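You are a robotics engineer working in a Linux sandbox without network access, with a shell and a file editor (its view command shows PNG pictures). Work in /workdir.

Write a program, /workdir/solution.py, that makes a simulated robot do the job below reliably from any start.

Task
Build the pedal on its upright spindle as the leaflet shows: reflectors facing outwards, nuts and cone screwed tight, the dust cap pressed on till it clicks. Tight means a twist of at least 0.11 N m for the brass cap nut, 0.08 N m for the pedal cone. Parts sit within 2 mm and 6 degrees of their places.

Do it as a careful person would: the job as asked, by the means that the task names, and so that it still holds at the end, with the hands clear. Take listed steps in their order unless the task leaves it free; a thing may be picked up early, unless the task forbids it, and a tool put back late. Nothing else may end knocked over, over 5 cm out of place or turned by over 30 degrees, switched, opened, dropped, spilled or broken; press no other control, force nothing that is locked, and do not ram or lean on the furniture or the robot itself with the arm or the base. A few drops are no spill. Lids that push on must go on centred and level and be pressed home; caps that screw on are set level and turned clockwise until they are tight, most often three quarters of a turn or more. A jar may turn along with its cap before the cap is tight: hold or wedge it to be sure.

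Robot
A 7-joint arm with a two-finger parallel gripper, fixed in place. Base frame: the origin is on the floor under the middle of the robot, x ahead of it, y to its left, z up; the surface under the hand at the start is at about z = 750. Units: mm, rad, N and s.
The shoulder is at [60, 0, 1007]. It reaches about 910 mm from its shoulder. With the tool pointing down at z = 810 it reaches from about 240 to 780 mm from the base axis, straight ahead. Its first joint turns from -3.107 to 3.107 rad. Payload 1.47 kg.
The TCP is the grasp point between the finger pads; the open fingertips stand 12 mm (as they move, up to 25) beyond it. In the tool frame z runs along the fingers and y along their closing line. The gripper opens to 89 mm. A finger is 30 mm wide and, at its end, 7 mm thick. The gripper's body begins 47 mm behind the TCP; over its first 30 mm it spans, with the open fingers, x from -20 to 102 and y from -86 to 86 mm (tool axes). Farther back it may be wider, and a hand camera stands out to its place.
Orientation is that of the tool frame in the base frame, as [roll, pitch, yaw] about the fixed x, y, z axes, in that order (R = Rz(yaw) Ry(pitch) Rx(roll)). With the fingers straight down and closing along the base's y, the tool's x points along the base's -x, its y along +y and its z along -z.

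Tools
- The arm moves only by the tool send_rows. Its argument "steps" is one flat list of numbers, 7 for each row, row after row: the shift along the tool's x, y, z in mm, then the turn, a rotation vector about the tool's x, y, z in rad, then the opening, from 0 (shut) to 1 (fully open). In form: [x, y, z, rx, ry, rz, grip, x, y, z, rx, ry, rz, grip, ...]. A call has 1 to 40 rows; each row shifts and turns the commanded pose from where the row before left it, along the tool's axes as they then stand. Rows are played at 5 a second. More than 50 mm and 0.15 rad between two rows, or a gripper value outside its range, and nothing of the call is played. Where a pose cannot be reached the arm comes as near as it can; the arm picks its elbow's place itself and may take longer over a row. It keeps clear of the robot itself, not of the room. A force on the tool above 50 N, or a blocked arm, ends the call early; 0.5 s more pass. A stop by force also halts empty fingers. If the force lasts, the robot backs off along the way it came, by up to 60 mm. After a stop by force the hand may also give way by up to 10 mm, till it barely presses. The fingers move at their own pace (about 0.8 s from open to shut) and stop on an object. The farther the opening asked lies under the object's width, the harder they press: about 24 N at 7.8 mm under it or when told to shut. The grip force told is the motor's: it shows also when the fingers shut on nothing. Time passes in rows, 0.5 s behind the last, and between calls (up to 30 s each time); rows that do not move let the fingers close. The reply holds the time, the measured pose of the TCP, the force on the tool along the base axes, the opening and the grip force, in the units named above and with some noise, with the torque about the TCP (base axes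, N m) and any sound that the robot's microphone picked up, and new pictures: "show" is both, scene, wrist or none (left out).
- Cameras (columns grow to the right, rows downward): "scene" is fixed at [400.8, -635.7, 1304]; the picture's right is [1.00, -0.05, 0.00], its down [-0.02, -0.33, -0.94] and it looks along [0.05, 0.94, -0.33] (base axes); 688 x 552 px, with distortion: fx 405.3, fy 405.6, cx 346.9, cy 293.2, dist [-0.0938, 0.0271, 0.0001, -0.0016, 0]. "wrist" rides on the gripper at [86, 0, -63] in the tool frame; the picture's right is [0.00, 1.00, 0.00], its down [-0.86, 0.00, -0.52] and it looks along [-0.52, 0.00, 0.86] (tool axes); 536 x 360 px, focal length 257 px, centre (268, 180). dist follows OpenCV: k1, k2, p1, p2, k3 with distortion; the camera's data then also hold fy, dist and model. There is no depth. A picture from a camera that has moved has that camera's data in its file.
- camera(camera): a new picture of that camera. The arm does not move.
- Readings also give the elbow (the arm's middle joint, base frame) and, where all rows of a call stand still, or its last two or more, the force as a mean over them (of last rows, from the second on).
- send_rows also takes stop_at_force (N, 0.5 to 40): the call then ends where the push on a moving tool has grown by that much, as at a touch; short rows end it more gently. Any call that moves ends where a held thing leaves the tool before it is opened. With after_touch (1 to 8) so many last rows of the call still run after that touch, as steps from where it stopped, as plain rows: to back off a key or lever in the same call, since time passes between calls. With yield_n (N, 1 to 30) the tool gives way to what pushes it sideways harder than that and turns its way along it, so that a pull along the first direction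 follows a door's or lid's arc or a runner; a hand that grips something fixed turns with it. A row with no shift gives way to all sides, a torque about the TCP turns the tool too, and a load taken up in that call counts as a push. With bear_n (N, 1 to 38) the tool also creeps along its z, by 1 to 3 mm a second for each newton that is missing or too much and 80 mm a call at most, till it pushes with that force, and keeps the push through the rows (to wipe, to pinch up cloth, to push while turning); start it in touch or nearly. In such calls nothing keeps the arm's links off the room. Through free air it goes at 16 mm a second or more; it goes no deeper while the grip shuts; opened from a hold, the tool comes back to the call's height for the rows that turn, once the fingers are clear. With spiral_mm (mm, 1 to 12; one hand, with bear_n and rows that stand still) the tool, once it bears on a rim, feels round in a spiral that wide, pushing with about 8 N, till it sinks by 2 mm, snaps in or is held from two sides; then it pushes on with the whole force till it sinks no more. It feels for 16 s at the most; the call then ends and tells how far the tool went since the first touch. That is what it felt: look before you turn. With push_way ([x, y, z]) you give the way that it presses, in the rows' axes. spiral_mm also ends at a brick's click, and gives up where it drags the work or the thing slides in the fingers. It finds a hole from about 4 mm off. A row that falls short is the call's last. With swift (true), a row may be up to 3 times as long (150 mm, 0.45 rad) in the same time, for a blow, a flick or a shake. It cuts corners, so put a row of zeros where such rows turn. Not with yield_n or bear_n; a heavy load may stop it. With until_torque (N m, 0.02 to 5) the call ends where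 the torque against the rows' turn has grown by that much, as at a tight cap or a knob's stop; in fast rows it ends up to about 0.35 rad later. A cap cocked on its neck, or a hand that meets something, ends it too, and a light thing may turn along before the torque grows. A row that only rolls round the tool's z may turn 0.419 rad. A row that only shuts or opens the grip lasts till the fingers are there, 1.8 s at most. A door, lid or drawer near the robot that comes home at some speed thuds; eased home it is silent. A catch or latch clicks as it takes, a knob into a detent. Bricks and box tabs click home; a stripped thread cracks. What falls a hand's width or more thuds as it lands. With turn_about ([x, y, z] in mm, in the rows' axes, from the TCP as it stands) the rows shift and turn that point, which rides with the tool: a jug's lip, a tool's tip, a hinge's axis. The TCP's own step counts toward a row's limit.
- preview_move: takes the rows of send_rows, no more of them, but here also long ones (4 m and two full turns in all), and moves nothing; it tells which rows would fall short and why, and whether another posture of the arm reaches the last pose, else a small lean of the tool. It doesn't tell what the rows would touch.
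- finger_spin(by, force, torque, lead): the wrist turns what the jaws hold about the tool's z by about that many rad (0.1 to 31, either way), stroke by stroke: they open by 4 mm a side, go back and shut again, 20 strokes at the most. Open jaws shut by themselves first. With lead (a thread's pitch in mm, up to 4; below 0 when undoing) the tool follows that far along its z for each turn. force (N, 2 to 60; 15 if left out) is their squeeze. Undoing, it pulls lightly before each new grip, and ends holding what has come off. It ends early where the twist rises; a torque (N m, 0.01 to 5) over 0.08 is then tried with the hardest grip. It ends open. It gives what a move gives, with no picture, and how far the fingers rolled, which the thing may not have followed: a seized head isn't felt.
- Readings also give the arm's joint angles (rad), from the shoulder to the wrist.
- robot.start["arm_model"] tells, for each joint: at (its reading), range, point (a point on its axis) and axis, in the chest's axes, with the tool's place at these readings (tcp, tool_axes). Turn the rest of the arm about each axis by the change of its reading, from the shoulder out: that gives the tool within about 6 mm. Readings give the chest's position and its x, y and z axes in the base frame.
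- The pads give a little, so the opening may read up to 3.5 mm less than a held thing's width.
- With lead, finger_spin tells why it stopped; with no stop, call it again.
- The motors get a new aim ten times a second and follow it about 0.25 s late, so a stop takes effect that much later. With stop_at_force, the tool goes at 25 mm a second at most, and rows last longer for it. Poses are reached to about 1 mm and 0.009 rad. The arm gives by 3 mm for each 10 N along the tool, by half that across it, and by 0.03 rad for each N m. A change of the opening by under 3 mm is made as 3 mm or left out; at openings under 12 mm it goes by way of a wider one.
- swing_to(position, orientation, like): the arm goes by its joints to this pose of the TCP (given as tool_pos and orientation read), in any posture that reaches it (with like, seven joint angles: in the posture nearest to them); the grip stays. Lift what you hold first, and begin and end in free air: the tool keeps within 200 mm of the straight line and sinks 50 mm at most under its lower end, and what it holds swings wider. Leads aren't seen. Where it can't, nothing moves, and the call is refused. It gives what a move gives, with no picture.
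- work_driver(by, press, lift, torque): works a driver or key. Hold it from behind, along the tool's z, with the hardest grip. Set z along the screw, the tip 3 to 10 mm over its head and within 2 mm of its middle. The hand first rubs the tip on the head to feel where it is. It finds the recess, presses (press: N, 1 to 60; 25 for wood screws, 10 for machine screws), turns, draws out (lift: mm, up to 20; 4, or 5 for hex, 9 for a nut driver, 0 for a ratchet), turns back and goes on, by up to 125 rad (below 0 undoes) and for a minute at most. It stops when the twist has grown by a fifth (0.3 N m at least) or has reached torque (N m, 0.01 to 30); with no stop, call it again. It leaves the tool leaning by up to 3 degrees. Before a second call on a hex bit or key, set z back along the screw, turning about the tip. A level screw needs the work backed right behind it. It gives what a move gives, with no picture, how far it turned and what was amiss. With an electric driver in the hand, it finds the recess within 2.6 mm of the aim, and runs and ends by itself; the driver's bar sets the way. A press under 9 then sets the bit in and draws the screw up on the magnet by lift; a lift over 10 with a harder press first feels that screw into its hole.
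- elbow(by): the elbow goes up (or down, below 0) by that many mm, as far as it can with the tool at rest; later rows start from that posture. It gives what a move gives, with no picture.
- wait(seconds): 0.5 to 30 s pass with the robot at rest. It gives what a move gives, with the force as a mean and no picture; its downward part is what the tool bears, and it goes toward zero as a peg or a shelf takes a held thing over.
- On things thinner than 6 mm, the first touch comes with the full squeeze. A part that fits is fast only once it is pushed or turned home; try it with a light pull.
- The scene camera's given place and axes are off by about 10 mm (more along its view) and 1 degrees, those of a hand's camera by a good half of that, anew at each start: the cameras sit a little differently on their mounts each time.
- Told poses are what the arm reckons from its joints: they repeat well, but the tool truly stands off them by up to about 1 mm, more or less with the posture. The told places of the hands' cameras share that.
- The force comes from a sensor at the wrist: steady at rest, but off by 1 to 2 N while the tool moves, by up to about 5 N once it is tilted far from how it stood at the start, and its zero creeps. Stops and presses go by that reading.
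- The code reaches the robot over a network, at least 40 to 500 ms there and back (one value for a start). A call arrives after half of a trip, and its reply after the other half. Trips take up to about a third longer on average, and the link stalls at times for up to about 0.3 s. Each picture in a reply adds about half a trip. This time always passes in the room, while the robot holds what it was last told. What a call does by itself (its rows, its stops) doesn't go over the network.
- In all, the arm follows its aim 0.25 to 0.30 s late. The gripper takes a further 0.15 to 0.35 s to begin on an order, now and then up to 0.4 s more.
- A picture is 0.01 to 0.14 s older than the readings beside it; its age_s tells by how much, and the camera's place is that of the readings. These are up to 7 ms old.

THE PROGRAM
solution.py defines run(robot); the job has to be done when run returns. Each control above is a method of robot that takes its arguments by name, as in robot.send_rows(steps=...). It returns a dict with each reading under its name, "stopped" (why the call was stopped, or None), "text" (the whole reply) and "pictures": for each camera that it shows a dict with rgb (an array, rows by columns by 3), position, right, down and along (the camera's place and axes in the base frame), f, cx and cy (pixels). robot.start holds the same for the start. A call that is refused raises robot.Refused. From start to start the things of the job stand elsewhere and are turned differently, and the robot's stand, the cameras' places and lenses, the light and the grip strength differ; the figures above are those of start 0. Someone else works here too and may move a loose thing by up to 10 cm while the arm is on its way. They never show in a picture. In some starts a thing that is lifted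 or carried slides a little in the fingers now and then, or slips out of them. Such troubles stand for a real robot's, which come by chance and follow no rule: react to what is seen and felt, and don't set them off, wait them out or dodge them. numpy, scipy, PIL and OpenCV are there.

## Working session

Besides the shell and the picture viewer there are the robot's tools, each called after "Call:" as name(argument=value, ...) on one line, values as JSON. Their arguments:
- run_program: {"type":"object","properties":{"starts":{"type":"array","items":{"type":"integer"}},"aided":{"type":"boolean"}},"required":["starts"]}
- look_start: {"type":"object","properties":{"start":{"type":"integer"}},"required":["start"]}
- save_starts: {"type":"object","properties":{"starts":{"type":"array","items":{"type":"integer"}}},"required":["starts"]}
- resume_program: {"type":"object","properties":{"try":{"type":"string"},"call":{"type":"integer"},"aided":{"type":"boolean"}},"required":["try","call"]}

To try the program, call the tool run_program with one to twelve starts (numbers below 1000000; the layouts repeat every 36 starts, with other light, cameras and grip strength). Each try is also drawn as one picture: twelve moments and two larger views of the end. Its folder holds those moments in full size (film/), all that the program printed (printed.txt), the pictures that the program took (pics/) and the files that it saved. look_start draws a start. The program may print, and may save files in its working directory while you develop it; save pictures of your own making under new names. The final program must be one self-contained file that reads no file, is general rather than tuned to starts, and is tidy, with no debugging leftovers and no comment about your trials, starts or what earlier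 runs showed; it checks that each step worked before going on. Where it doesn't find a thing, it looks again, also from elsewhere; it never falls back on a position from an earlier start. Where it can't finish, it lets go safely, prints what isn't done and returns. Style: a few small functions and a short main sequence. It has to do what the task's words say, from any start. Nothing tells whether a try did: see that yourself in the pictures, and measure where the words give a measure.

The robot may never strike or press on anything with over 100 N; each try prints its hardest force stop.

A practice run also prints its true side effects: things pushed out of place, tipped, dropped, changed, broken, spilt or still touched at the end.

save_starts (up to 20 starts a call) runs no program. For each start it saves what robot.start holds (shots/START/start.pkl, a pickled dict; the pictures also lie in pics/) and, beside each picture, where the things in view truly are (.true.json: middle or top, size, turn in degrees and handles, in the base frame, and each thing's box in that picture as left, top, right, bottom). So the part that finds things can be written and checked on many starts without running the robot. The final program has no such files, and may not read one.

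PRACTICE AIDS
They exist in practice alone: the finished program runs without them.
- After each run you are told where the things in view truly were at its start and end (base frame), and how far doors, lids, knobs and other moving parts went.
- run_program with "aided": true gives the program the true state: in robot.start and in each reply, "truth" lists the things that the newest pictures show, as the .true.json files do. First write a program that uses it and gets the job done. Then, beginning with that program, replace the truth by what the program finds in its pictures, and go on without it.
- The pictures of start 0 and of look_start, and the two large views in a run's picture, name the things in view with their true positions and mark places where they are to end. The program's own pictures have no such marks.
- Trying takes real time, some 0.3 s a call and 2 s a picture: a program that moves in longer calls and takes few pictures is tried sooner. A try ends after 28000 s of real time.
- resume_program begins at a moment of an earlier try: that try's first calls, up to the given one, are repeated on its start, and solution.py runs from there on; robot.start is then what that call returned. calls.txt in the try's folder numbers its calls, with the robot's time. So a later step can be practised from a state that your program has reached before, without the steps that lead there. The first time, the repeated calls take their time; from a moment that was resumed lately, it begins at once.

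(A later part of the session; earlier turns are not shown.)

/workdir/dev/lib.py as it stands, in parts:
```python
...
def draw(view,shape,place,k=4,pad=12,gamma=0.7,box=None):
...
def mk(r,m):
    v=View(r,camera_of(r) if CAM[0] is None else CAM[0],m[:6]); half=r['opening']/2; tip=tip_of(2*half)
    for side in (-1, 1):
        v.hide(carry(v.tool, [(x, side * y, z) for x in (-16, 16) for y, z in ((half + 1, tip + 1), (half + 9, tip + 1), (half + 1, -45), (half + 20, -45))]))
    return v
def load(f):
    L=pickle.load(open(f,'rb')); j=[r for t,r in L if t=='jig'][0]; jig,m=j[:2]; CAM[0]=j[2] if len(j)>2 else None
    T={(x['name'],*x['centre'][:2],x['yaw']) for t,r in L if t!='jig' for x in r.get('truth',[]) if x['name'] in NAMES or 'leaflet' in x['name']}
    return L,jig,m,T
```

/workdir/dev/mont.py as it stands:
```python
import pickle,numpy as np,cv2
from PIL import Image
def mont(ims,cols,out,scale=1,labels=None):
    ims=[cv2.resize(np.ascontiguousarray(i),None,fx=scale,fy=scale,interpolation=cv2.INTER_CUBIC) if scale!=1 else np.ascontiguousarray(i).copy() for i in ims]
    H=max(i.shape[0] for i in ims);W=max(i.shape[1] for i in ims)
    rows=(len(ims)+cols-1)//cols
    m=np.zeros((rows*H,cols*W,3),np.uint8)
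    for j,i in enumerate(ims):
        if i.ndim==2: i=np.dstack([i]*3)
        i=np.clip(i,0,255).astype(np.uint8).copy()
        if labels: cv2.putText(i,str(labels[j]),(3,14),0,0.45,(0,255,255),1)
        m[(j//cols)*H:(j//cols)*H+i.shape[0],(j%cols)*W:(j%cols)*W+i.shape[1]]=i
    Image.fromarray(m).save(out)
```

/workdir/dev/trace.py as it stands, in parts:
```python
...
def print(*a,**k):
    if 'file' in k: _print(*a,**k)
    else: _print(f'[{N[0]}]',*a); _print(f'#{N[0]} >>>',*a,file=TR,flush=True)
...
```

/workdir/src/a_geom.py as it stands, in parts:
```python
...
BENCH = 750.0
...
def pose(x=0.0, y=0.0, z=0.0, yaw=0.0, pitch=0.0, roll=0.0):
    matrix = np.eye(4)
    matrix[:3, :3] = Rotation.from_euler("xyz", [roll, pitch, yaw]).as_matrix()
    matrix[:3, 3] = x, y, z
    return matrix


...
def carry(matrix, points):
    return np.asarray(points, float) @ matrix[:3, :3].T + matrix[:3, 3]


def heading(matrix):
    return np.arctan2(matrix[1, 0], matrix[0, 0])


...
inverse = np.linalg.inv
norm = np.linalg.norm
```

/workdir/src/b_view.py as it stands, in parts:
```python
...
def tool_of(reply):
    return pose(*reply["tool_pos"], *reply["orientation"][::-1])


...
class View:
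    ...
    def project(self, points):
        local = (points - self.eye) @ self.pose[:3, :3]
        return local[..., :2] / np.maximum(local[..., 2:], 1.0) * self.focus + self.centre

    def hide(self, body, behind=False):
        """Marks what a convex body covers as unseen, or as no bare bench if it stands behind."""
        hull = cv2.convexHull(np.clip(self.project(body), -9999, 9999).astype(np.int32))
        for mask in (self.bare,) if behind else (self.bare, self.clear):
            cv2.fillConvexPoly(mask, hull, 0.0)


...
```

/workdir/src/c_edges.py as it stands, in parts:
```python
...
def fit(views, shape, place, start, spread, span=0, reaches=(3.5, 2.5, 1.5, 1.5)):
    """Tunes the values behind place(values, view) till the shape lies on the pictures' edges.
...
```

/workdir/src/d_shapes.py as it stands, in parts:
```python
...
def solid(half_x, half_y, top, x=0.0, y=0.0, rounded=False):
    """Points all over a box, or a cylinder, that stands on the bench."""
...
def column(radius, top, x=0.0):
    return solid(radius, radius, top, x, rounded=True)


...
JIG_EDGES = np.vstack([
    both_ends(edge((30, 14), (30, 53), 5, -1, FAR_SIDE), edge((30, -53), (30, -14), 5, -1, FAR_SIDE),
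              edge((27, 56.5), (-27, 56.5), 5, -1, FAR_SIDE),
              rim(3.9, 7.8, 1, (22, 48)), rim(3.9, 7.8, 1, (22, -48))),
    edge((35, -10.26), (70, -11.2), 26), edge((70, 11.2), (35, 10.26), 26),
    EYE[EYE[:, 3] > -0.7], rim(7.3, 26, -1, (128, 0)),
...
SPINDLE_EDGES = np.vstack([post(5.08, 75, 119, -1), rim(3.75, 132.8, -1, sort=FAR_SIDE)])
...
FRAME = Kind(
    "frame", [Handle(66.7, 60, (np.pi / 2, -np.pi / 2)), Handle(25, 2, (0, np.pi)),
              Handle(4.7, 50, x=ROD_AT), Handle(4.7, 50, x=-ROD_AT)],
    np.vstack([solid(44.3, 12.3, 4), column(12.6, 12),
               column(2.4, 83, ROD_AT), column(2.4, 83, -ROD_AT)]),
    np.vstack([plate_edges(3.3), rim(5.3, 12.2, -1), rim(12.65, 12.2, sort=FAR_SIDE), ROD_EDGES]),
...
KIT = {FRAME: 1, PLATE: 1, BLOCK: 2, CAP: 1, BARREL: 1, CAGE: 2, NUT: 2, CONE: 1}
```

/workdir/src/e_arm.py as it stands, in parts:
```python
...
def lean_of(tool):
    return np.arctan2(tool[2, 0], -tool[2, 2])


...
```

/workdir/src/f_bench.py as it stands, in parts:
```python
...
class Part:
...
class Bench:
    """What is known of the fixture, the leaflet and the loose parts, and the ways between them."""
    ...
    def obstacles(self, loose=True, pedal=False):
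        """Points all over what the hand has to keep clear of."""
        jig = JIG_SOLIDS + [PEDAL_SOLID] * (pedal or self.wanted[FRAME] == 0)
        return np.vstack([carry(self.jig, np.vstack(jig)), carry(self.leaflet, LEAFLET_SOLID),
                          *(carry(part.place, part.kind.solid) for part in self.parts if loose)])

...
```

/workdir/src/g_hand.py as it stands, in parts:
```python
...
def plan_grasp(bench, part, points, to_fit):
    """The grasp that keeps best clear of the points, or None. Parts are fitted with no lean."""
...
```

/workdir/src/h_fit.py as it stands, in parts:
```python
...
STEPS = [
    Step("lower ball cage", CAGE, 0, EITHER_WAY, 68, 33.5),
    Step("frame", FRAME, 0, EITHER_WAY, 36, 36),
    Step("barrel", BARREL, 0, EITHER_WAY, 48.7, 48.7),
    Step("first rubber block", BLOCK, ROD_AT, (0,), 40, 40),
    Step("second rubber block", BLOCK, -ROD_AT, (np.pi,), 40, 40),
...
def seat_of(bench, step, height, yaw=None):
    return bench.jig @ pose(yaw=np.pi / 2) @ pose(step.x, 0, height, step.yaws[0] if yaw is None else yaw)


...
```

```bash
cd /workdir && cat > dev/t_map.py <<'E'
exec(open('/workdir/dev/lib.py').read())
import sys
class FakeArm: pass
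def mkbench(jig=pose(473,360,750,0.79),lu=145):
    b=Bench.__new__(Bench); b.jig=jig; b.leaflet=jig@pose(lu); b.wanted=dict(KIT); b.parts=[]; b.arm=FakeArm(); b.grasp=None; return b
if __name__=='__main__':
    K={k.name.split()[-1]:k for k in KIT}
    kind=K[sys.argv[1]]; b=mkbench(); 
    if len(sys.argv)>2: b.wanted[FRAME]=0
    pts=b.obstacles(); low=carry(inverse(b.jig),pts); low=low[low[:,2]<kind.solid[:,2].max()]
    r=kind.solid[:,1].max(); t=time.time()
    for u in range(132,-60,-8):
        row=''
        for v in range(0,100,6):
            if norm(low[:,:2]-[u,v],axis=1).min()<r+2 or (abs(u)<30 and v<56) or (0<u and v<12): row+='  #'; continue
            g=plan_grasp(b,Part(kind,b.jig@pose(u,v)),pts,False)
            row+='  X' if g is None else '%3d'%round(10*lean_of(g.tool))
        print('%4d'%u,row)
    print(time.time()-t)
E
python3 dev/t_map.py cage
```

```text
 132   #  #  #  #  #  #  X  X  X  X  8  8  8  8  8  8  8
 124   #  #  #  #  #  #  X  2  2  2  8  6  6  6  6  6  6
 116   #  #  #  #  #  X  X  4  0  4  4  4  4  4  4  4  4
 108   #  #  #  #  X  X  2  2  2  0  0  0  0  0  0  0  0
 100   #  #  #  #  #  # -2  2  0  0  0  0  0  0  0  0  0
  92   #  #  #  #  #  #  #  2  0  0  0  0  0  0  0  0  0
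  84   #  #  #  #  #  #  # -2  0  0  0  0  0  0  0  0  0
  76   #  #  #  #  #  #  #  0  0  0  0  0  0  0  0  0  0
  68   #  #  #  #  #  #  #  0  0  0  0  0  0  0  0  0  0
  60   #  #  #  #  #  # -2  0  0  0  0  0  0  0  0  0  0
  52   #  #  #  #  X  X  X  X  0  0  0  0  0  0  0  0  0
  44   #  #  #  #  X  X  X  X  0  0  0  0  0  0  0  0  0
  36   #  #  #  #  #  #  #  #  #  #  #  #  0  0  0  0  0
  28   #  #  #  #  #  #  #  #  #  #  #  #  2  0  0  0  0
  20   #  #  #  #  #  #  #  #  #  #  #  # -2  0  0  0  0
  12   #  #  #  #  #  #  #  #  #  #  #  # -2  0  0  0  0
   4   #  #  #  #  #  #  #  #  #  #  #  #  8  0  0  0  0
  -4   #  #  #  #  #  #  #  #  #  #  #  #  8  0  0  0  0
 -12   #  #  #  #  #  #  #  #  #  #  #  #  2  0  0  0  0
 -20   #  #  #  #  #  #  #  #  #  #  #  #  2  0  0  0  0
 -28   #  #  #  #  #  #  #  #  #  #  #  # -2  0  0  0  0
 -36   #  #  #  #  #  #  #  #  #  #  #  # -2  0  0  0  0
 -44   8  8  8  8  8  8  8  8  8  0  0  0  0  0  0  0  0
 -52   8  8  8  8  8  0  0  0  0  0  0  0  0  0  0  0  0
55.83616399765015
```

```bash
cd /workdir && python3 - <<'E'
exec(open('/workdir/dev/lib.py').read())
for s,ns in ((1,(223,452,475,498)),(2,(255,275,409)),(9,(136,)),(10,(215,239)),(13,(437,521))):
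    L,jig,m,T=load(f'/workdir/runs/036_start{s}/log.pkl')
    R=[(t,r) for t,r in L if t!='jig']
    for i,(t,r) in enumerate(R):
        if r['n'] in ns:
            out=[]
            for t2,r2 in (R[i-1],R[i]):
                tool=tool_of(r2)
                x=min(r2['truth'],key=lambda x:norm(np.array(x['centre'])-tool[:3,3]))
                out.append((carry(inverse(tool),x['centre']).round(1).tolist(),round((x['yaw']-np.degrees(heading(tool)))%180),x['tilt']))
            print(s,r['n'],x['name'],out)
d=pickle.load(open('shots/0/start.pkl','rb'))
print([(j['range']) for j in d['arm_model']['joints']] if 'joints' in d['arm_model'] else d['arm_model'])
E
```

```text
1 223 rubber pedal block [([0.3, -0.5, 35.8], 0, 0), ([-0.5, -0.0, 37.8], 0, 1)]
1 452 brass cap nut [([8.6, 0.4, 21.2], 68, 0), ([8.7, 0.2, 20.7], 68, 0)]
1 475 brass cap nut [([8.4, -0.6, 20.6], 68, 0), ([8.1, 0.2, 19.2], 68, 0)]
1 498 brass cap nut [([8.2, -0.2, 21.6], 68, 0), ([8.3, -0.1, 24.2], 67, 0)]
2 255 pedal end plate [([0.6, 0.7, 19.6], 180, 0), ([0.7, 0.3, 18.3], 179, 0)]
2 275 brass cap nut [([9.1, 0.6, 20.7], 110, 0), ([9.6, 0.7, 19.6], 111, 0)]
2 409 brass cap nut [([8.9, 0.3, 20.9], 113, 0), ([9.9, -0.4, 19.3], 112, 0)]
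9 136 pedal frame [([-0.4, -0.0, 36.7], 90, 0), ([-0.1, 0.2, 38.2], 85, 0)]
10 215 rubber pedal block [([0.9, 0.1, 35.1], 0, 1), ([0.4, -0.7, 37.0], 0, 0)]
10 239 rubber pedal block [([-0.1, -0.2, 35.3], 1, 0), ([0.7, 0.2, 38.0], 180, 0)]
13 437 pedal ball cage [([-0.4, 0.6, 21.6], 87, 0), ([-1.1, 0.5, 22.0], 87, 0)]
13 521 pedal cone [([-1.7, -0.4, 21.5], 83, 0), ([-2.0, 0.0, 22.8], 83, 0)]
{'at': [0.70529, -0.19373, 0.03665, 1.81026, 0.00716, 1.52507, -2.4], 'range': [[-3.05433, 3.05433], [-2.02458, 2.05949], [-3.05433, 3.05433], [-0.05236, 3.15905], [-3.05433, 3.05433], [-1.65806, 3.10669], [-3.05433, 3.05433]], 'point': [[60.0, 0.0, 0.0], [60.0, 0.0, 0.0], [17.1, -36.6, 287.5], [55.0, -1.7, 297.6], [309.7, 232.0, 359.3], [309.7, 232.0, 359.3], [365.8, 283.3, 262.3]], 'axis': [[0.0, 0.0, 1.0], [-0.6483, 0.7614, 0.0], [-0.1466, -0.1248, 0.9813], [-0.6752, 0.7376, -0.007], [0.7371, 0.6743, -0.0458], [-0.675, 0.7378, 0.0001], [-0.0001, 0.0, -1.0]], 'slides': [False, False, False, False, False, False, False], 'tcp': [365.7, 283.3, 112.5], 'tool_axes': [[-1.0, 0.0007, 0.0001], [0.0007, 1.0, 0.0], [-0.0001, 0.0, -1.0]]}
```

```bash
cd /workdir && python3 - <<'E'
exec(open('/workdir/dev/lib.py').read())
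for s in (1,2,4,8,9,10,13):
    L,jig,m,T=load(f'/workdir/runs/036_start{s}/log.pkl')
    out=[]
    for t,r in L:
        if t!='jig' and ('seated' in t or 'bring' in t) and t.split(':')[0] in('upper ball cage','cone','dust cap'):
            out.append((r['n'],[(x['name'].split()[-1],x['foot_top_z'],x['tilt']) for x in r['truth'] if norm(np.array(x['centre'][:2])-jig[:2,3])<5 and x['name'].split()[-1] in('cage','cone','cap') and 850<x['centre'][2]<895]))
    print(s,jig[2,3].round(1),[o for o in out if o[1]][0:6:2])
E
sed -n '/^43[4-5] /,/^437 /p' runs/036_start8/trace.txt | cut -c1-220;  sed -n '/^443 /,/^449 /p' runs/036_start13/trace.txt | cut -c1-220 | grep -v '^#'; grep -h -B1 'poke' runs/036_start{4,1,2}/trace.txt | grep -c .
```

```text
1 750.1 [(641, [('cage', [865.0, 872.0], 0)]), (655, [('cage', [865.0, 872.0], 0)]), (686, [('cage', [865.0, 872.0], 0), ('cone', [873.0, 884.0], 0)])]
2 750.2 [(535, [('cage', [865.0, 872.0], 0)]), (547, [('cage', [865.0, 872.0], 0)]), (576, [('cage', [865.0, 872.0], 0), ('cone', [873.0, 884.0], 0)])]
4 749.7 [(380, [('cage', [865.0, 872.0], 0)])]
8 749.1 [(439, [('cage', [865.0, 872.0], 0)]), (451, [('cage', [865.0, 872.0], 0)]), (481, [('cage', [865.0, 872.0], 0), ('cone', [873.0, 884.0], 0)])]
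9 749.2 [(521, [('cage', [865.0, 872.0], 0)]), (533, [('cage', [865.0, 872.0], 0)]), (562, [('cage', [865.0, 872.0], 0), ('cone', [873.0, 884.0], 0)])]
10 749.6 [(449, [('cage', [865.0, 872.0], 0)]), (461, [('cage', [865.0, 872.0], 0)]), (494, [('cage', [865.0, 872.0], 0), ('cone', [873.0, 884.0], 0)])]
13 749.0 [(508, [('cage', [865.0, 872.0], 0)]), (521, [('cage', [865.0, 872.0], 0)]), (554, [('cage', [865.0, 872.0], 0), ('cone', [873.0, 884.0], 0)])]
434 insert<put_on<persist 1  t966.4 r1592 [  0.    1.1 162.8] y1.57 F [ 0.2  0.1 -0.8] Tz -0.03 w 19.1 24.1 
435 lower<insert<put_on 18 {'stop_at_force': 5} t970.8 r1601 [  0.    0.8 144.8] y1.57 F [0.1 0.1 0.3] Tz -0.03 w 19.1 23.8 stopped in row 18: the force on the tool changed by as much as was ask
#435 poke 0 [ 0.12 -0.03  1.6 ]
436 grip<let_go<put_on 3  t972.5 r1605 [  0.    0.8 144.8] y1.57 F [ 0.3  0.  -0.7] Tz -0.03 w 25.0 0.0 
437 let_go<put_on<persist 1  t973.5 r1605 [ -0.1   0.8 178.6] y1.57 F [-0.   0.1 -1.1] Tz -0.02 w 25.0 0.0 
443 lower<insert<put_on 10 {'stop_at_force': 5} t929.9 r1376 [  0.3   0.1 144.6] y-1.57 F [-0.  -0.7  0.9] Tz 0.0 w 19.0 23.1 stopped in row 10: the force on the tool changed by as much as was ask
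444 lower<insert<put_on 8 {'stop_at_force': 5} t932.2 r1385 [  0.3   0.1 144.6] y-1.57 F [ 0.1 -1.   0.7] Tz 0.0 w 19.0 22.9 stopped in row 8: the force on the tool changed by as much as was aske
445 lower<insert<put_on 8 {'stop_at_force': 5} t934.4 r1394 [  0.3   0.1 144.6] y-1.57 F [ 0.1 -0.8  1.1] Tz 0.0 w 19.0 23.3 stopped in row 8: the force on the tool changed by as much as was aske
446 lower<insert<put_on 8 {'stop_at_force': 5} t936.6 r1404 [  0.3   0.1 144.6] y-1.57 F [-0.1 -0.6  0.8] Tz -0.01 w 19.0 23.0 stopped in row 8: the force on the tool changed by as much as was aske
447 lower<insert<put_on 8 {'stop_at_force': 5} t938.4 r1409 [  0.3   0.1 144.8] y-1.57 F [-1.3 -0.3  0.6] Tz 0.01 w 19.0 23.2 stopped in row 6: the force on the tool changed by as much as was aske
448 lower<insert<put_on 8 {'stop_at_force': 5} t940.7 r1417 [  0.3   0.1 144.6] y-1.57 F [-0.1 -0.6  0.9] Tz 0.0 w 19.0 23.0 stopped in row 8: the force on the tool changed by as much as was aske
449 lower<insert<put_on 8 {'stop_at_force': 5} t942.6 r1423 [  0.3  -0.1 144.6] y-1.57 F [-0.5 -0.6  0.3] Tz 0.0 w 19.0 22.8 stopped in row 7: the force on the tool changed by as much as was aske
98
```

```bash
cd /workdir && cat > dev/t_seat.py <<'E'
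exec(open('/workdir/dev/lib.py').read())
import collections
res=collections.defaultdict(list)
class B: pass
for f in sorted(glob.glob('/workdir/runs/036_*/log.pkl')):
    L,jig,m,T=load(f); b=B(); b.jig=jig
    V=collections.defaultdict(list)
    for t,r in L:
        if t!='jig' and 'seated' in t: V[t.split(':')[0]].append(mk(r,m))
    for i,st in enumerate(STEPS):
        def sh(views,dz=0):
            seat=seat_of(b,st,st.home+dz)
            return fit(views,st.kind.edges,lambda v,_:seat@pose(*v),np.zeros(4),[0.3,0.3,0,0.01],0,(2,1.5))[1]
        if st.name in V:
            res[st.name,'there'].append(sh(V[st.name]))
            res[st.name,'-3'].append(sh(V[st.name],-3))
        if i and STEPS[i-1].name in V and (st.x==STEPS[i-1].x or 1): res[st.name,'absent'].append(sh(V[STEPS[i-1].name]))
for st in STEPS:
    print(st.name,'|',' | '.join(f"{k} {np.round(np.percentile(res[st.name,k],[0,50,100]),2)}" for k in ('there','-3','absent') if res[st.name,k]))
E
python3 dev/t_seat.py
```

```text
lower ball cage | there [0.4  0.55 0.64] | -3 [0.32 0.42 0.46]
frame | there [0.44 0.54 0.64] | -3 [0.34 0.41 0.61] | absent [0.09 0.14 0.19]
barrel | there [0.44 0.5  0.68] | -3 [0.26 0.34 0.39] | absent [0.21 0.26 0.31]
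first rubber block | there [0.29 0.5  0.62] | -3 [0.19 0.25 0.29] | absent [0.04 0.08 0.22]
second rubber block | there [0.41 0.5  0.65] | -3 [0.17 0.25 0.29] | absent [0.06 0.09 0.14]
end plate | there [0.31 0.43 0.57] | -3 [0.23 0.32 0.5 ] | absent [0.12 0.19 0.28]
first cap nut | there [0.31 0.57 0.72] | -3 [0.11 0.24 0.32] | absent [0.01 0.03 0.08]
second cap nut | there [0.44 0.62 0.68] | -3 [0.21 0.26 0.32] | absent [0.01 0.06 0.12]
upper ball cage | there [0.61 0.64 0.68] | -3 [0.3  0.35 0.39] | absent [0.27 0.32 0.39]
cone | there [0.4  0.55 0.69] | -3 [0.15 0.21 0.32] | absent [0.23 0.29 0.39]
dust cap | there [0.68 0.76 0.86] | -3 [0.19 0.28 0.39] | absent [0.07 0.11 0.16]
```

```bash
cd /workdir && cat > dev/t_seat.py <<'E'
exec(open('/workdir/dev/lib.py').read())
import collections
from PIL import Image
res=collections.defaultdict(list)
class B: pass
ims=[]
for f in sorted(glob.glob('/workdir/runs/036_*/log.pkl')):
    L,jig,m,T=load(f); b=B()
    cal=[mk(r,m) for t,r in L if t!='jig' and 'calibrate' in t][-8:]
    val=np.r_[jig[:2,3],BENCH,heading(jig),m]
    val,s=fit(cal,np.vstack([JIG_EDGES,SPINDLE_EDGES]),mounted_jig,val,[10,10,0,0.03,8,8,12,.015,.015,.015])
    print(f[-16:],jig[2,3].round(2),(val[:2]-jig[:2,3]).round(2),(val[4:]-m).round(3),round(s,2))
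    jig=b.jig=pose(*val[:4]); m=val[4:]
    V=collections.defaultdict(list)
    for t,r in L:
        if t!='jig' and 'seated' in t: V[t.split(':')[0]].append(r)
    for i,st in enumerate(STEPS):
        def sh(rs,dz=0,show=False):
            views=[mk(r,m) for r in rs]
            top=st.home+st.kind.solid[:,2].max()*(st.kind is not FRAME)+12*(st.kind is FRAME)
            if top<133:
                for v in views: v.hide(carry(jig,column(5.5,133-top)+[0,0,top]))
            seat=seat_of(b,st,st.home+dz)
            o,s=fit(views,st.kind.edges,lambda v,_:seat@pose(*v),np.zeros(4),[0.3,0.3,0,0.01],0,(2,1.5))
            if show:
                for v in views[:1]:
                    c=v.project(carry(jig,[0,st.x,top])); x0=int(np.clip(c[0]-45,0,446)); y0=int(np.clip(c[1]-45,0,270))
                    ims.append(draw(v,st.kind.edges,seat@pose(*o),3,box=(x0,y0,x0+90,y0+90)))
            return s
        if st.name in V:
            res[st.name,'there'].append(sh(V[st.name],0,'start2/' in f))
            res[st.name,'+3'].append(sh(V[st.name],3))
        if i and STEPS[i-1].name in V: res[st.name,'absent'].append(sh(V[STEPS[i-1].name]))
for st in STEPS:
    print(st.name,'|',' | '.join(f"{k} {np.round(np.percentile(res[st.name,k],[0,50,100]),2)}" for k in ('there','+3','absent') if res[st.name,k]))
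ims.append(ims[0]*0)
Image.fromarray(np.vstack([np.hstack(ims[i:i+6]) for i in (0,6)])).save('pics/a.png')
E
python3 dev/t_seat.py
```

```text
6_start1/log.pkl 750.14 [-0.    0.02] [ 0.004 -0.109  0.06   0.    -0.    -0.   ] 0.61
_start10/log.pkl 749.57 [ 0.01 -0.02] [-0.021  0.239 -0.314 -0.     0.     0.   ] 0.61
_start11/log.pkl 750.0 [0. 0.] [ 0.003 -0.004  0.001  0.    -0.    -0.   ] 0.61
_start12/log.pkl 750.17 [0.01 0.01] [-0.    -0.131  0.108 -0.    -0.    -0.   ] 0.67
_start13/log.pkl 749.0 [ 0.02 -0.07] [ 0.061  0.606 -0.678  0.    -0.     0.   ] 0.65
6_start2/log.pkl 750.2 [-0.    0.01] [-0.002 -0.159  0.134  0.    -0.    -0.   ] 0.61
6_start3/log.pkl 749.47 [-0.01 -0.03] [-0.003  0.35  -0.293 -0.     0.     0.   ] 0.62
6_start4/log.pkl 749.74 [-0.   -0.02] [-0.002  0.123 -0.221 -0.     0.    -0.   ] 0.61
6_start5/log.pkl 749.81 [-0.   -0.02] [-0.008  0.141 -0.097 -0.     0.     0.   ] 0.57
6_start7/log.pkl 749.12 [-0.01 -0.03] [ 0.007  0.494 -0.637  0.    -0.     0.   ] 0.64
6_start8/log.pkl 749.09 [ 0.01 -0.04] [ 0.084  0.454 -0.728  0.001 -0.     0.   ] 0.65
6_start9/log.pkl 749.19 [-0.01 -0.04] [ 0.036  0.419 -0.63   0.    -0.     0.   ] 0.62
lower ball cage | there [0.54 0.68 0.82] | +3 [0.45 0.56 0.69]
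frame | there [0.59 0.75 0.87] | +3 [0.69 0.75 0.78] | absent [0.05 0.1  0.15]
barrel | there [0.52 0.65 0.83] | +3 [0.29 0.47 0.65] | absent [0.14 0.21 0.29]
first rubber block | there [0.3  0.49 0.63] | +3 [0.2  0.27 0.33] | absent [0.05 0.09 0.21]
second rubber block | there [0.4  0.51 0.64] | +3 [0.2  0.25 0.32] | absent [0.05 0.07 0.13]
end plate | there [0.32 0.48 0.62] | +3 [0.19 0.28 0.35] | absent [0.14 0.2  0.28]
first cap nut | there [0.31 0.54 0.68] | +3 [0.17 0.38 0.5 ] | absent [0.01 0.03 0.08]
second cap nut | there [0.44 0.61 0.72] | +3 [0.2  0.35 0.4 ] | absent [0.   0.05 0.11]
upper ball cage | there [0.55 0.69 0.77] | +3 [0.23 0.28 0.34] | absent [0.19 0.31 0.34]
cone | there [0.38 0.54 0.69] | +3 [0.14 0.18 0.25] | absent [0.22 0.29 0.39]
dust cap | there [0.7  0.78 0.86] | +3 [0.14 0.18 0.25] | absent [0.07 0.12 0.13]
```

View /workdir/pics/a.png

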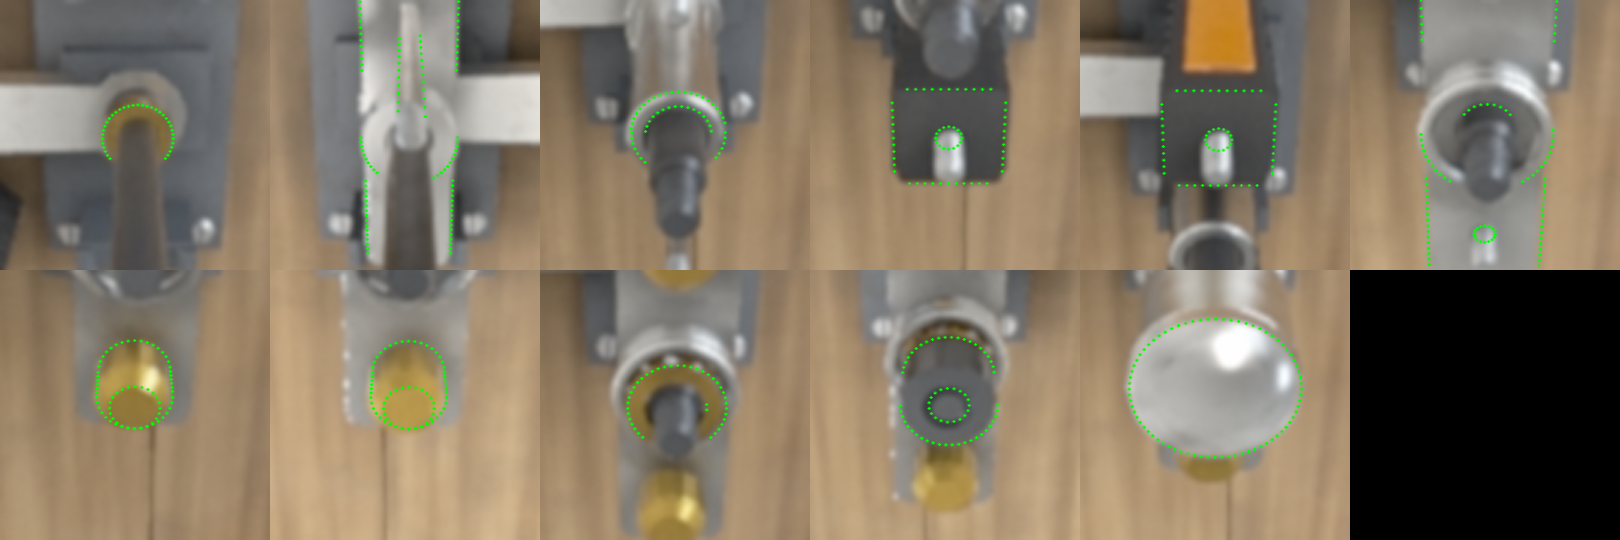

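```bash
cd /workdir && ls && ls dev && cat build.sh && cat src/a_geom.py src/b_view.py src/c_edges.py
```

```text
build.sh
dev
lay.py
pics
runs
shots
solution.py
src
start0
ba.py
base.py
cal6.py
chroma.py
dims1.py
dims2.py
exp.py
from.sh
geo.py
go.sh
lib.py
mont.py
res.sh
run_from.py
run_survey.py
run_x.py
show.py
t_cal.py
t_crop.py
t_det.py
t_find.py
t_fix.py
t_grip.py
t_map.py
t_near.py
t_rigid.py
t_seat.py
t_x.py
trace.py
x.sh
#!/bin/sh
cd /workdir; cat src/[a-y]_*.py "$@" > solution.py
"""Builds the rubber-block pedal on its upright spindle, guided by the wrist camera.

Lengths are in mm and angles in rad. A pose is a 4 x 4 matrix. Heights of shapes count from
their foot. The fixture's frame has its origin on the bench under the spindle, its x along the
crank toward the leaflet and its y along the pedal.
"""
import re
from dataclasses import dataclass

import cv2
import numpy as np
from scipy.spatial.transform import Rotation

BENCH = 750.0


# ---------------------------------------------------------------- poses

def pose(x=0.0, y=0.0, z=0.0, yaw=0.0, pitch=0.0, roll=0.0):
    matrix = np.eye(4)
    matrix[:3, :3] = Rotation.from_euler("xyz", [roll, pitch, yaw]).as_matrix()
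    matrix[:3, 3] = x, y, z
    return matrix


def tool_pose(point, yaw, lean=0.0):
    """The tool pointing down, its camera toward yaw and its fingers leaning that way."""
    return pose(*point, yaw, -lean, np.pi)


def raised(matrix, by):
    return pose(z=by) @ matrix


def spun(matrix, axis, by):
    """A pose turned anticlockwise about an upright axis through a point."""
    return pose(*axis[:2], 0, by) @ pose(*-axis[:2]) @ matrix


def carry(matrix, points):
    return np.asarray(points, float) @ matrix[:3, :3].T + matrix[:3, 3]


def heading(matrix):
    return np.arctan2(matrix[1, 0], matrix[0, 0])


def wrap(angle):
    return (angle + np.pi) % (2 * np.pi) - np.pi


def ramp(value, low, high):
    return np.clip((value - low) / (high - low), 0, 1)


inverse = np.linalg.inv
norm = np.linalg.norm


# ---------------------------------------------------------------- pictures

def tool_of(reply):
    return pose(*reply["tool_pos"], *reply["orientation"][::-1])


def camera_of(reply):
    """The wrist camera's told pose in the tool's frame."""
    picture = reply["pictures"]["wrist"]
    axes = np.array([picture["right"], picture["down"], picture["along"]]).T
    camera = pose(*picture["position"])
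    camera[:3, :3] = Rotation.from_matrix(axes).as_matrix()
    return inverse(tool_of(reply)) @ camera


class View:
    """A wrist picture. The mount (a shift and a turn) corrects the camera's told pose."""

    def __init__(self, reply, camera, mount):
        picture = reply["pictures"]["wrist"]
        self.tool = tool_of(reply)
        self.told = self.tool @ camera
        self.focus = picture["f"]
        self.centre = np.array([picture["cx"], picture["cy"]]) - 0.5
        self.rgb = cv2.GaussianBlur(picture["rgb"].astype(np.float32), (0, 0), 0.6)
        self.tone = np.log(self.rgb + 25)
        self.maps = materials(self.rgb)
        self.clear = np.ones(self.rgb.shape[:2], np.float32)
        self.bare = self.clear.copy()
        self.remount(mount)

    def remount(self, mount):
        self.pose = self.told @ pose(*mount)
        self.eye = self.pose[:3, 3]

    def project(self, points):
        local = (points - self.eye) @ self.pose[:3, :3]
        return local[..., :2] / np.maximum(local[..., 2:], 1.0) * self.focus + self.centre

    def hide(self, body, behind=False):
        """Marks what a convex body covers as unseen, or as no bare bench if it stands behind."""
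        hull = cv2.convexHull(np.clip(self.project(body), -9999, 9999).astype(np.int32))
        for mask in (self.bare,) if behind else (self.bare, self.clear):
            cv2.fillConvexPoly(mask, hull, 0.0)


def sample(image, pixels):
    pixels = np.clip(pixels, -9999, 9999).astype(np.float32)
    return cv2.remap(image, pixels[..., 0], pixels[..., 1], cv2.INTER_LINEAR)


def materials(rgb):
    """How much each pixel looks like each material, judged against the bench's wood."""
    red, green, blue = np.log(rgb + 6).transpose(2, 0, 1)
    warm, yellow = red - green, green - blue
    wood = (warm + yellow > 0.45) & (warm > 0.12) & (green > 3.8)
    if wood.sum() < 100:
        wood[:] = True
    warm, yellow, light = (m - np.median(m[wood]) for m in (warm, yellow, green))
    grey = ramp(-warm - yellow, 0.1, 0.3)
    dim = ramp(-light, 0.2, 0.55)
    orange = ramp(warm, 0.1, 0.25) * ramp(yellow, 0.05, 0.2)
    brass = ramp(yellow - warm, 0.08, 0.25) * (1 - orange)
    dark = np.maximum(grey * dim, ramp(-light, 0.9, 1.3))
    maps = dict(steel=grey * (1 - dim), dark=dark, brass=brass, orange=orange, metal=grey,
                rubber=np.maximum(dark, orange), hole=ramp(-light, 0.3, 0.9), light=ramp(light, -0.45, -0.05),
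                shade=ramp(-light, -0.2, 0.3),
                wood=1 - np.maximum.reduce([grey, dark, brass, orange]))
    return {name: image.astype(np.float32) for name, image in maps.items()}


def plan_of(views, material, points):
    """The views' mean of a material at these points; nearer views count for more."""
    total, weight = 0.0, 1e-9
    for view in views:
        pixels = view.project(points)
        share = sample(view.bare, pixels) * (100 / norm(points - view.eye, axis=-1)) ** 3
        total = total + share * sample(view.maps[material], pixels)
        weight = weight + share
    return np.where(weight > 1e-6, total / weight, 0.3).astype(np.float32)


def match(views, patches, centre, half_x, half_y, cell, yaws):
    """Scores a pattern of material patches all over a rectangle of the bench round a pose.

    Returns the scores and poses of the peaks, the best first.
    """
    border = max(size for _, _, size, _ in patches)
    x, y = np.meshgrid(*(np.arange(-half - border, half + border, cell) for half in (half_x, half_y)))
    plans = [plan_of(views, material, carry(centre, np.dstack([x, y, np.full(x.shape, z)])))
             for material, z, _, _ in patches]
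    best, best_yaw = np.zeros(x.shape, np.float32), np.zeros(x.shape)
    for yaw in yaws:
        means = []
        for plan, (_, _, size, inside) in zip(plans, patches):
            line = np.arange(-round(size / cell), round(size / cell) + 1) * cell
            a, b = np.meshgrid(line, line)
            mask = inside(a * np.cos(yaw) + b * np.sin(yaw), b * np.cos(yaw) - a * np.sin(yaw))
            means.append(cv2.filter2D(plan, -1, mask.astype(np.float32) / mask.sum()))
        score = 1 / np.mean(1 / np.maximum(means, 0.01), axis=0)
        best_yaw[score > best] = yaw
        best = np.maximum(best, score)
    best[(abs(x) > half_x) | (abs(y) > half_y)] = 0
    peaks = (best == cv2.dilate(best, np.ones((2 * round(8 / cell) + 1,) * 2))) & (best > 0.35)
    found = [(score, centre @ pose(a, b, 0, yaw)) for score, a, b, yaw
             in zip(best[peaks], x[peaks], y[peaks], best_yaw[peaks])]
    return sorted(found, key=lambda item: -item[0])


def ring(material, z, inner, outer, at=0.0):
    """A patch: a ring, or a pair of rings at either side."""
    return (material, z, abs(at) + outer,
            lambda x, y: abs(np.hypot(abs(x) - at, y) - (outer + inner) / 2) <= (outer - inner) / 2)


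def band(material, z, half_x, half_y, width=np.inf, at=0.0):
    """A patch: a rectangle, or a band of that width along its inside."""
    def inside(x, y):
        depth = np.minimum(half_x - abs(x - at), half_y - abs(y))
        return (depth >= 0) & (depth <= width)
    return material, z, np.hypot(half_x + abs(at), half_y), inside


# ---------------------------------------------------------------- fitting edges
# A shape is an array of edge points: x, y, z, outward x, outward y, sort, shade. Shade is 1
# where the inside is the brighter side, -1 where it is the darker, 0 where that varies.

ALWAYS, FAR_SIDE, UPRIGHT, NEAR_SIDE = range(4)


def rim(radius, z, shade=0, at=(0, 0), sort=ALWAYS):
    turn = np.linspace(0, 2 * np.pi, max(16, round(5 * radius)), endpoint=False)
    return np.array([[at[0] + radius * c, at[1] + radius * s, z, c, s, sort, shade]
                     for c, s in zip(np.cos(turn), np.sin(turn))])


def edge(start, end, z, shade=0, sort=ALWAYS):
    """A straight edge with the inside on its left."""
    along = np.subtract(end, start)
    out = along[1] / norm(along), -along[0] / norm(along)
    return np.array([[*point, z, *out, sort, shade]
                     for point in np.linspace(start, end, round(norm(along) / 1.5))])


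def post(radius, low, high, shade=0, at=(0, 0)):
    """The two outlines of an upright cylinder."""
    return np.array([[*at, z, side * radius, 0, UPRIGHT, shade]
                     for z in np.arange(low, high, 1.5) for side in (-1, 1)])


def both_ends(*shapes):
    """The shapes together with their copies after half a turn."""
    shape = np.vstack(shapes)
    return np.vstack([shape, shape * [-1, -1, 1, -1, -1, 1, 1]])


def outline(view, shape, place):
    """Where a placed shape's edge points fall in a view, their normals, and which show."""
    points, out, sort = shape[:, :3].copy(), shape[:, 3:5].copy(), shape[:, 5]
    to_eye = carry(inverse(place), view.eye)[:2] - points[:, :2]
    distance = norm(to_eye, axis=1, keepdims=True)
    to_eye /= distance
    along = np.c_[-out[:, 1], out[:, 0], np.zeros(len(out))]
    up = sort == UPRIGHT
    radius = out[up, :1]
    slant = np.minimum(abs(radius) / distance[up], 1)
    out[up] = (np.sign(radius) * np.sqrt(1 - slant ** 2) * to_eye[up, ::-1] * [-1, 1]
               + slant * to_eye[up])
    points[up, :2] += out[up] * abs(radius)
    along[up] = 0, 0, 1
    pixels, ahead, outside = (view.project(carry(place, points + 0.2 * shift))
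                              for shift in (0, along, np.c_[out, np.zeros(len(out))]))
    normal = (ahead - pixels)[:, ::-1] * [-1, 1]
    normal *= np.sign(((outside - pixels) * normal).sum(1, keepdims=True))
    normal /= norm(normal, axis=1, keepdims=True) + 1e-9
    shows = sort != np.where((out * to_eye).sum(1) < 0, NEAR_SIDE, FAR_SIDE)
    return pixels, normal, shows & (sample(view.clear, pixels[None])[0] > 0.99)


def contrast(view, pixels, normal, shade, offsets):
    """The strength of an edge across each point, at these offsets along its normal."""
    spots = pixels[:, None] + offsets[None, :, None] * normal[:, None]
    step = sample(view.tone, spots - 0.5 * normal[:, None]) - sample(
        view.tone, spots + 0.5 * normal[:, None])
    return norm(step, axis=2) * (step.sum(2) * shade[:, None] >= 0)


def snap(view, shape, place, reach):
    """Finds the picture's edge within reach of each edge point of the shape."""
    pixels, normal, shows = outline(view, shape, place)
    offsets = np.arange(-reach, reach + 0.1, 0.25)
    strength = contrast(view, pixels, normal, shape[:, 6], offsets)
    peak = np.zeros(strength.shape, bool)
    peak[:, 1:-1] = (strength[:, 1:-1] >= strength[:, :-2]) & (strength[:, 1:-1] > strength[:, 2:])
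    best = np.argmax(peak * strength * np.exp(-0.7 * (offsets / reach) ** 2), axis=1)
    rows = np.arange(len(best))
    weight = ramp(strength[rows, best], 0.04, 0.2) * peak[rows, best] * shows
    near = np.maximum(strength - 0.7 * strength[rows, best, None], 0)
    near *= abs(offsets - offsets[best, None]) <= 1
    offset = (near * offsets).sum(1) / (near.sum(1) + 1e-9)
    return pixels + offset[:, None] * normal, normal, weight, shows


def nudge(view, shape, place, span):
    """The level shift of a placed shape, within span, that lays it best on a view's edges."""
    line = np.linspace(-span, span, 21)
    shifts = np.array([(x, y, 0) for x in line for y in line])
    pixels, normal, shows = outline(view, shape, place)
    points = carry(place, shape[:, :3])
    spots = pixels + view.project(points + shifts[:, None]) - view.project(points)
    step = sample(view.tone, spots - normal) - sample(view.tone, spots + normal)
    strength = np.minimum(norm(step, axis=2), 0.6) * (step.sum(2) * shape[:, 6] >= 0)
    return pose(*shifts[np.argmax(strength @ shows)]) @ place


def fit(views, shape, place, start, spread, span=0, reaches=(3.5, 2.5, 1.5, 1.5)):
    """Tunes the values behind place(values, view) till the shape lies on the pictures' edges.

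    Spread tells how far each value is expected to be off, span how far off each view may show
    the shape at first. Returns the values, and the share of the edge points that agree with them.
    """
    start, spread = np.array(start, float), np.array(spread, float)
    scaled = np.zeros(len(start))

    def misfit(scaled):
        values = start + scaled * spread
        return np.concatenate([
            ((outline(view, shape, place(values, view))[0] - found) * normal).sum(1)
            for view, (found, normal, _, _) in zip(views, marks)])

    for reach in reaches:
        marks = []
        for view in views:
            guess = place(start + scaled * spread, view)
            marks.append(snap(view, shape, nudge(view, shape, guess, span) if span else guess, reach))
        weight = np.concatenate([mark[2] for mark in marks])
        error = misfit(scaled)
        slope = np.array([(misfit(scaled + 1e-3 * unit) - error) / 1e-3
                          for unit in np.eye(len(start))]).T
        change = np.zeros(len(start))
        for scale in np.geomspace(reach + span, 0.25 * reach, 8):
            trust = weight / (1 + ((error + slope @ change) / scale) ** 2)
            change = -np.linalg.solve(slope.T * trust @ slope + np.eye(len(start)),
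                                      slope.T @ (trust * error) + scaled)
        scaled, span = scaled + change, 0
    agree = (weight > 0.3) & (abs(misfit(scaled)) < 0.7)
    return start + scaled * spread, agree.sum() / max(sum(mark[3].sum() for mark in marks), 12)
```

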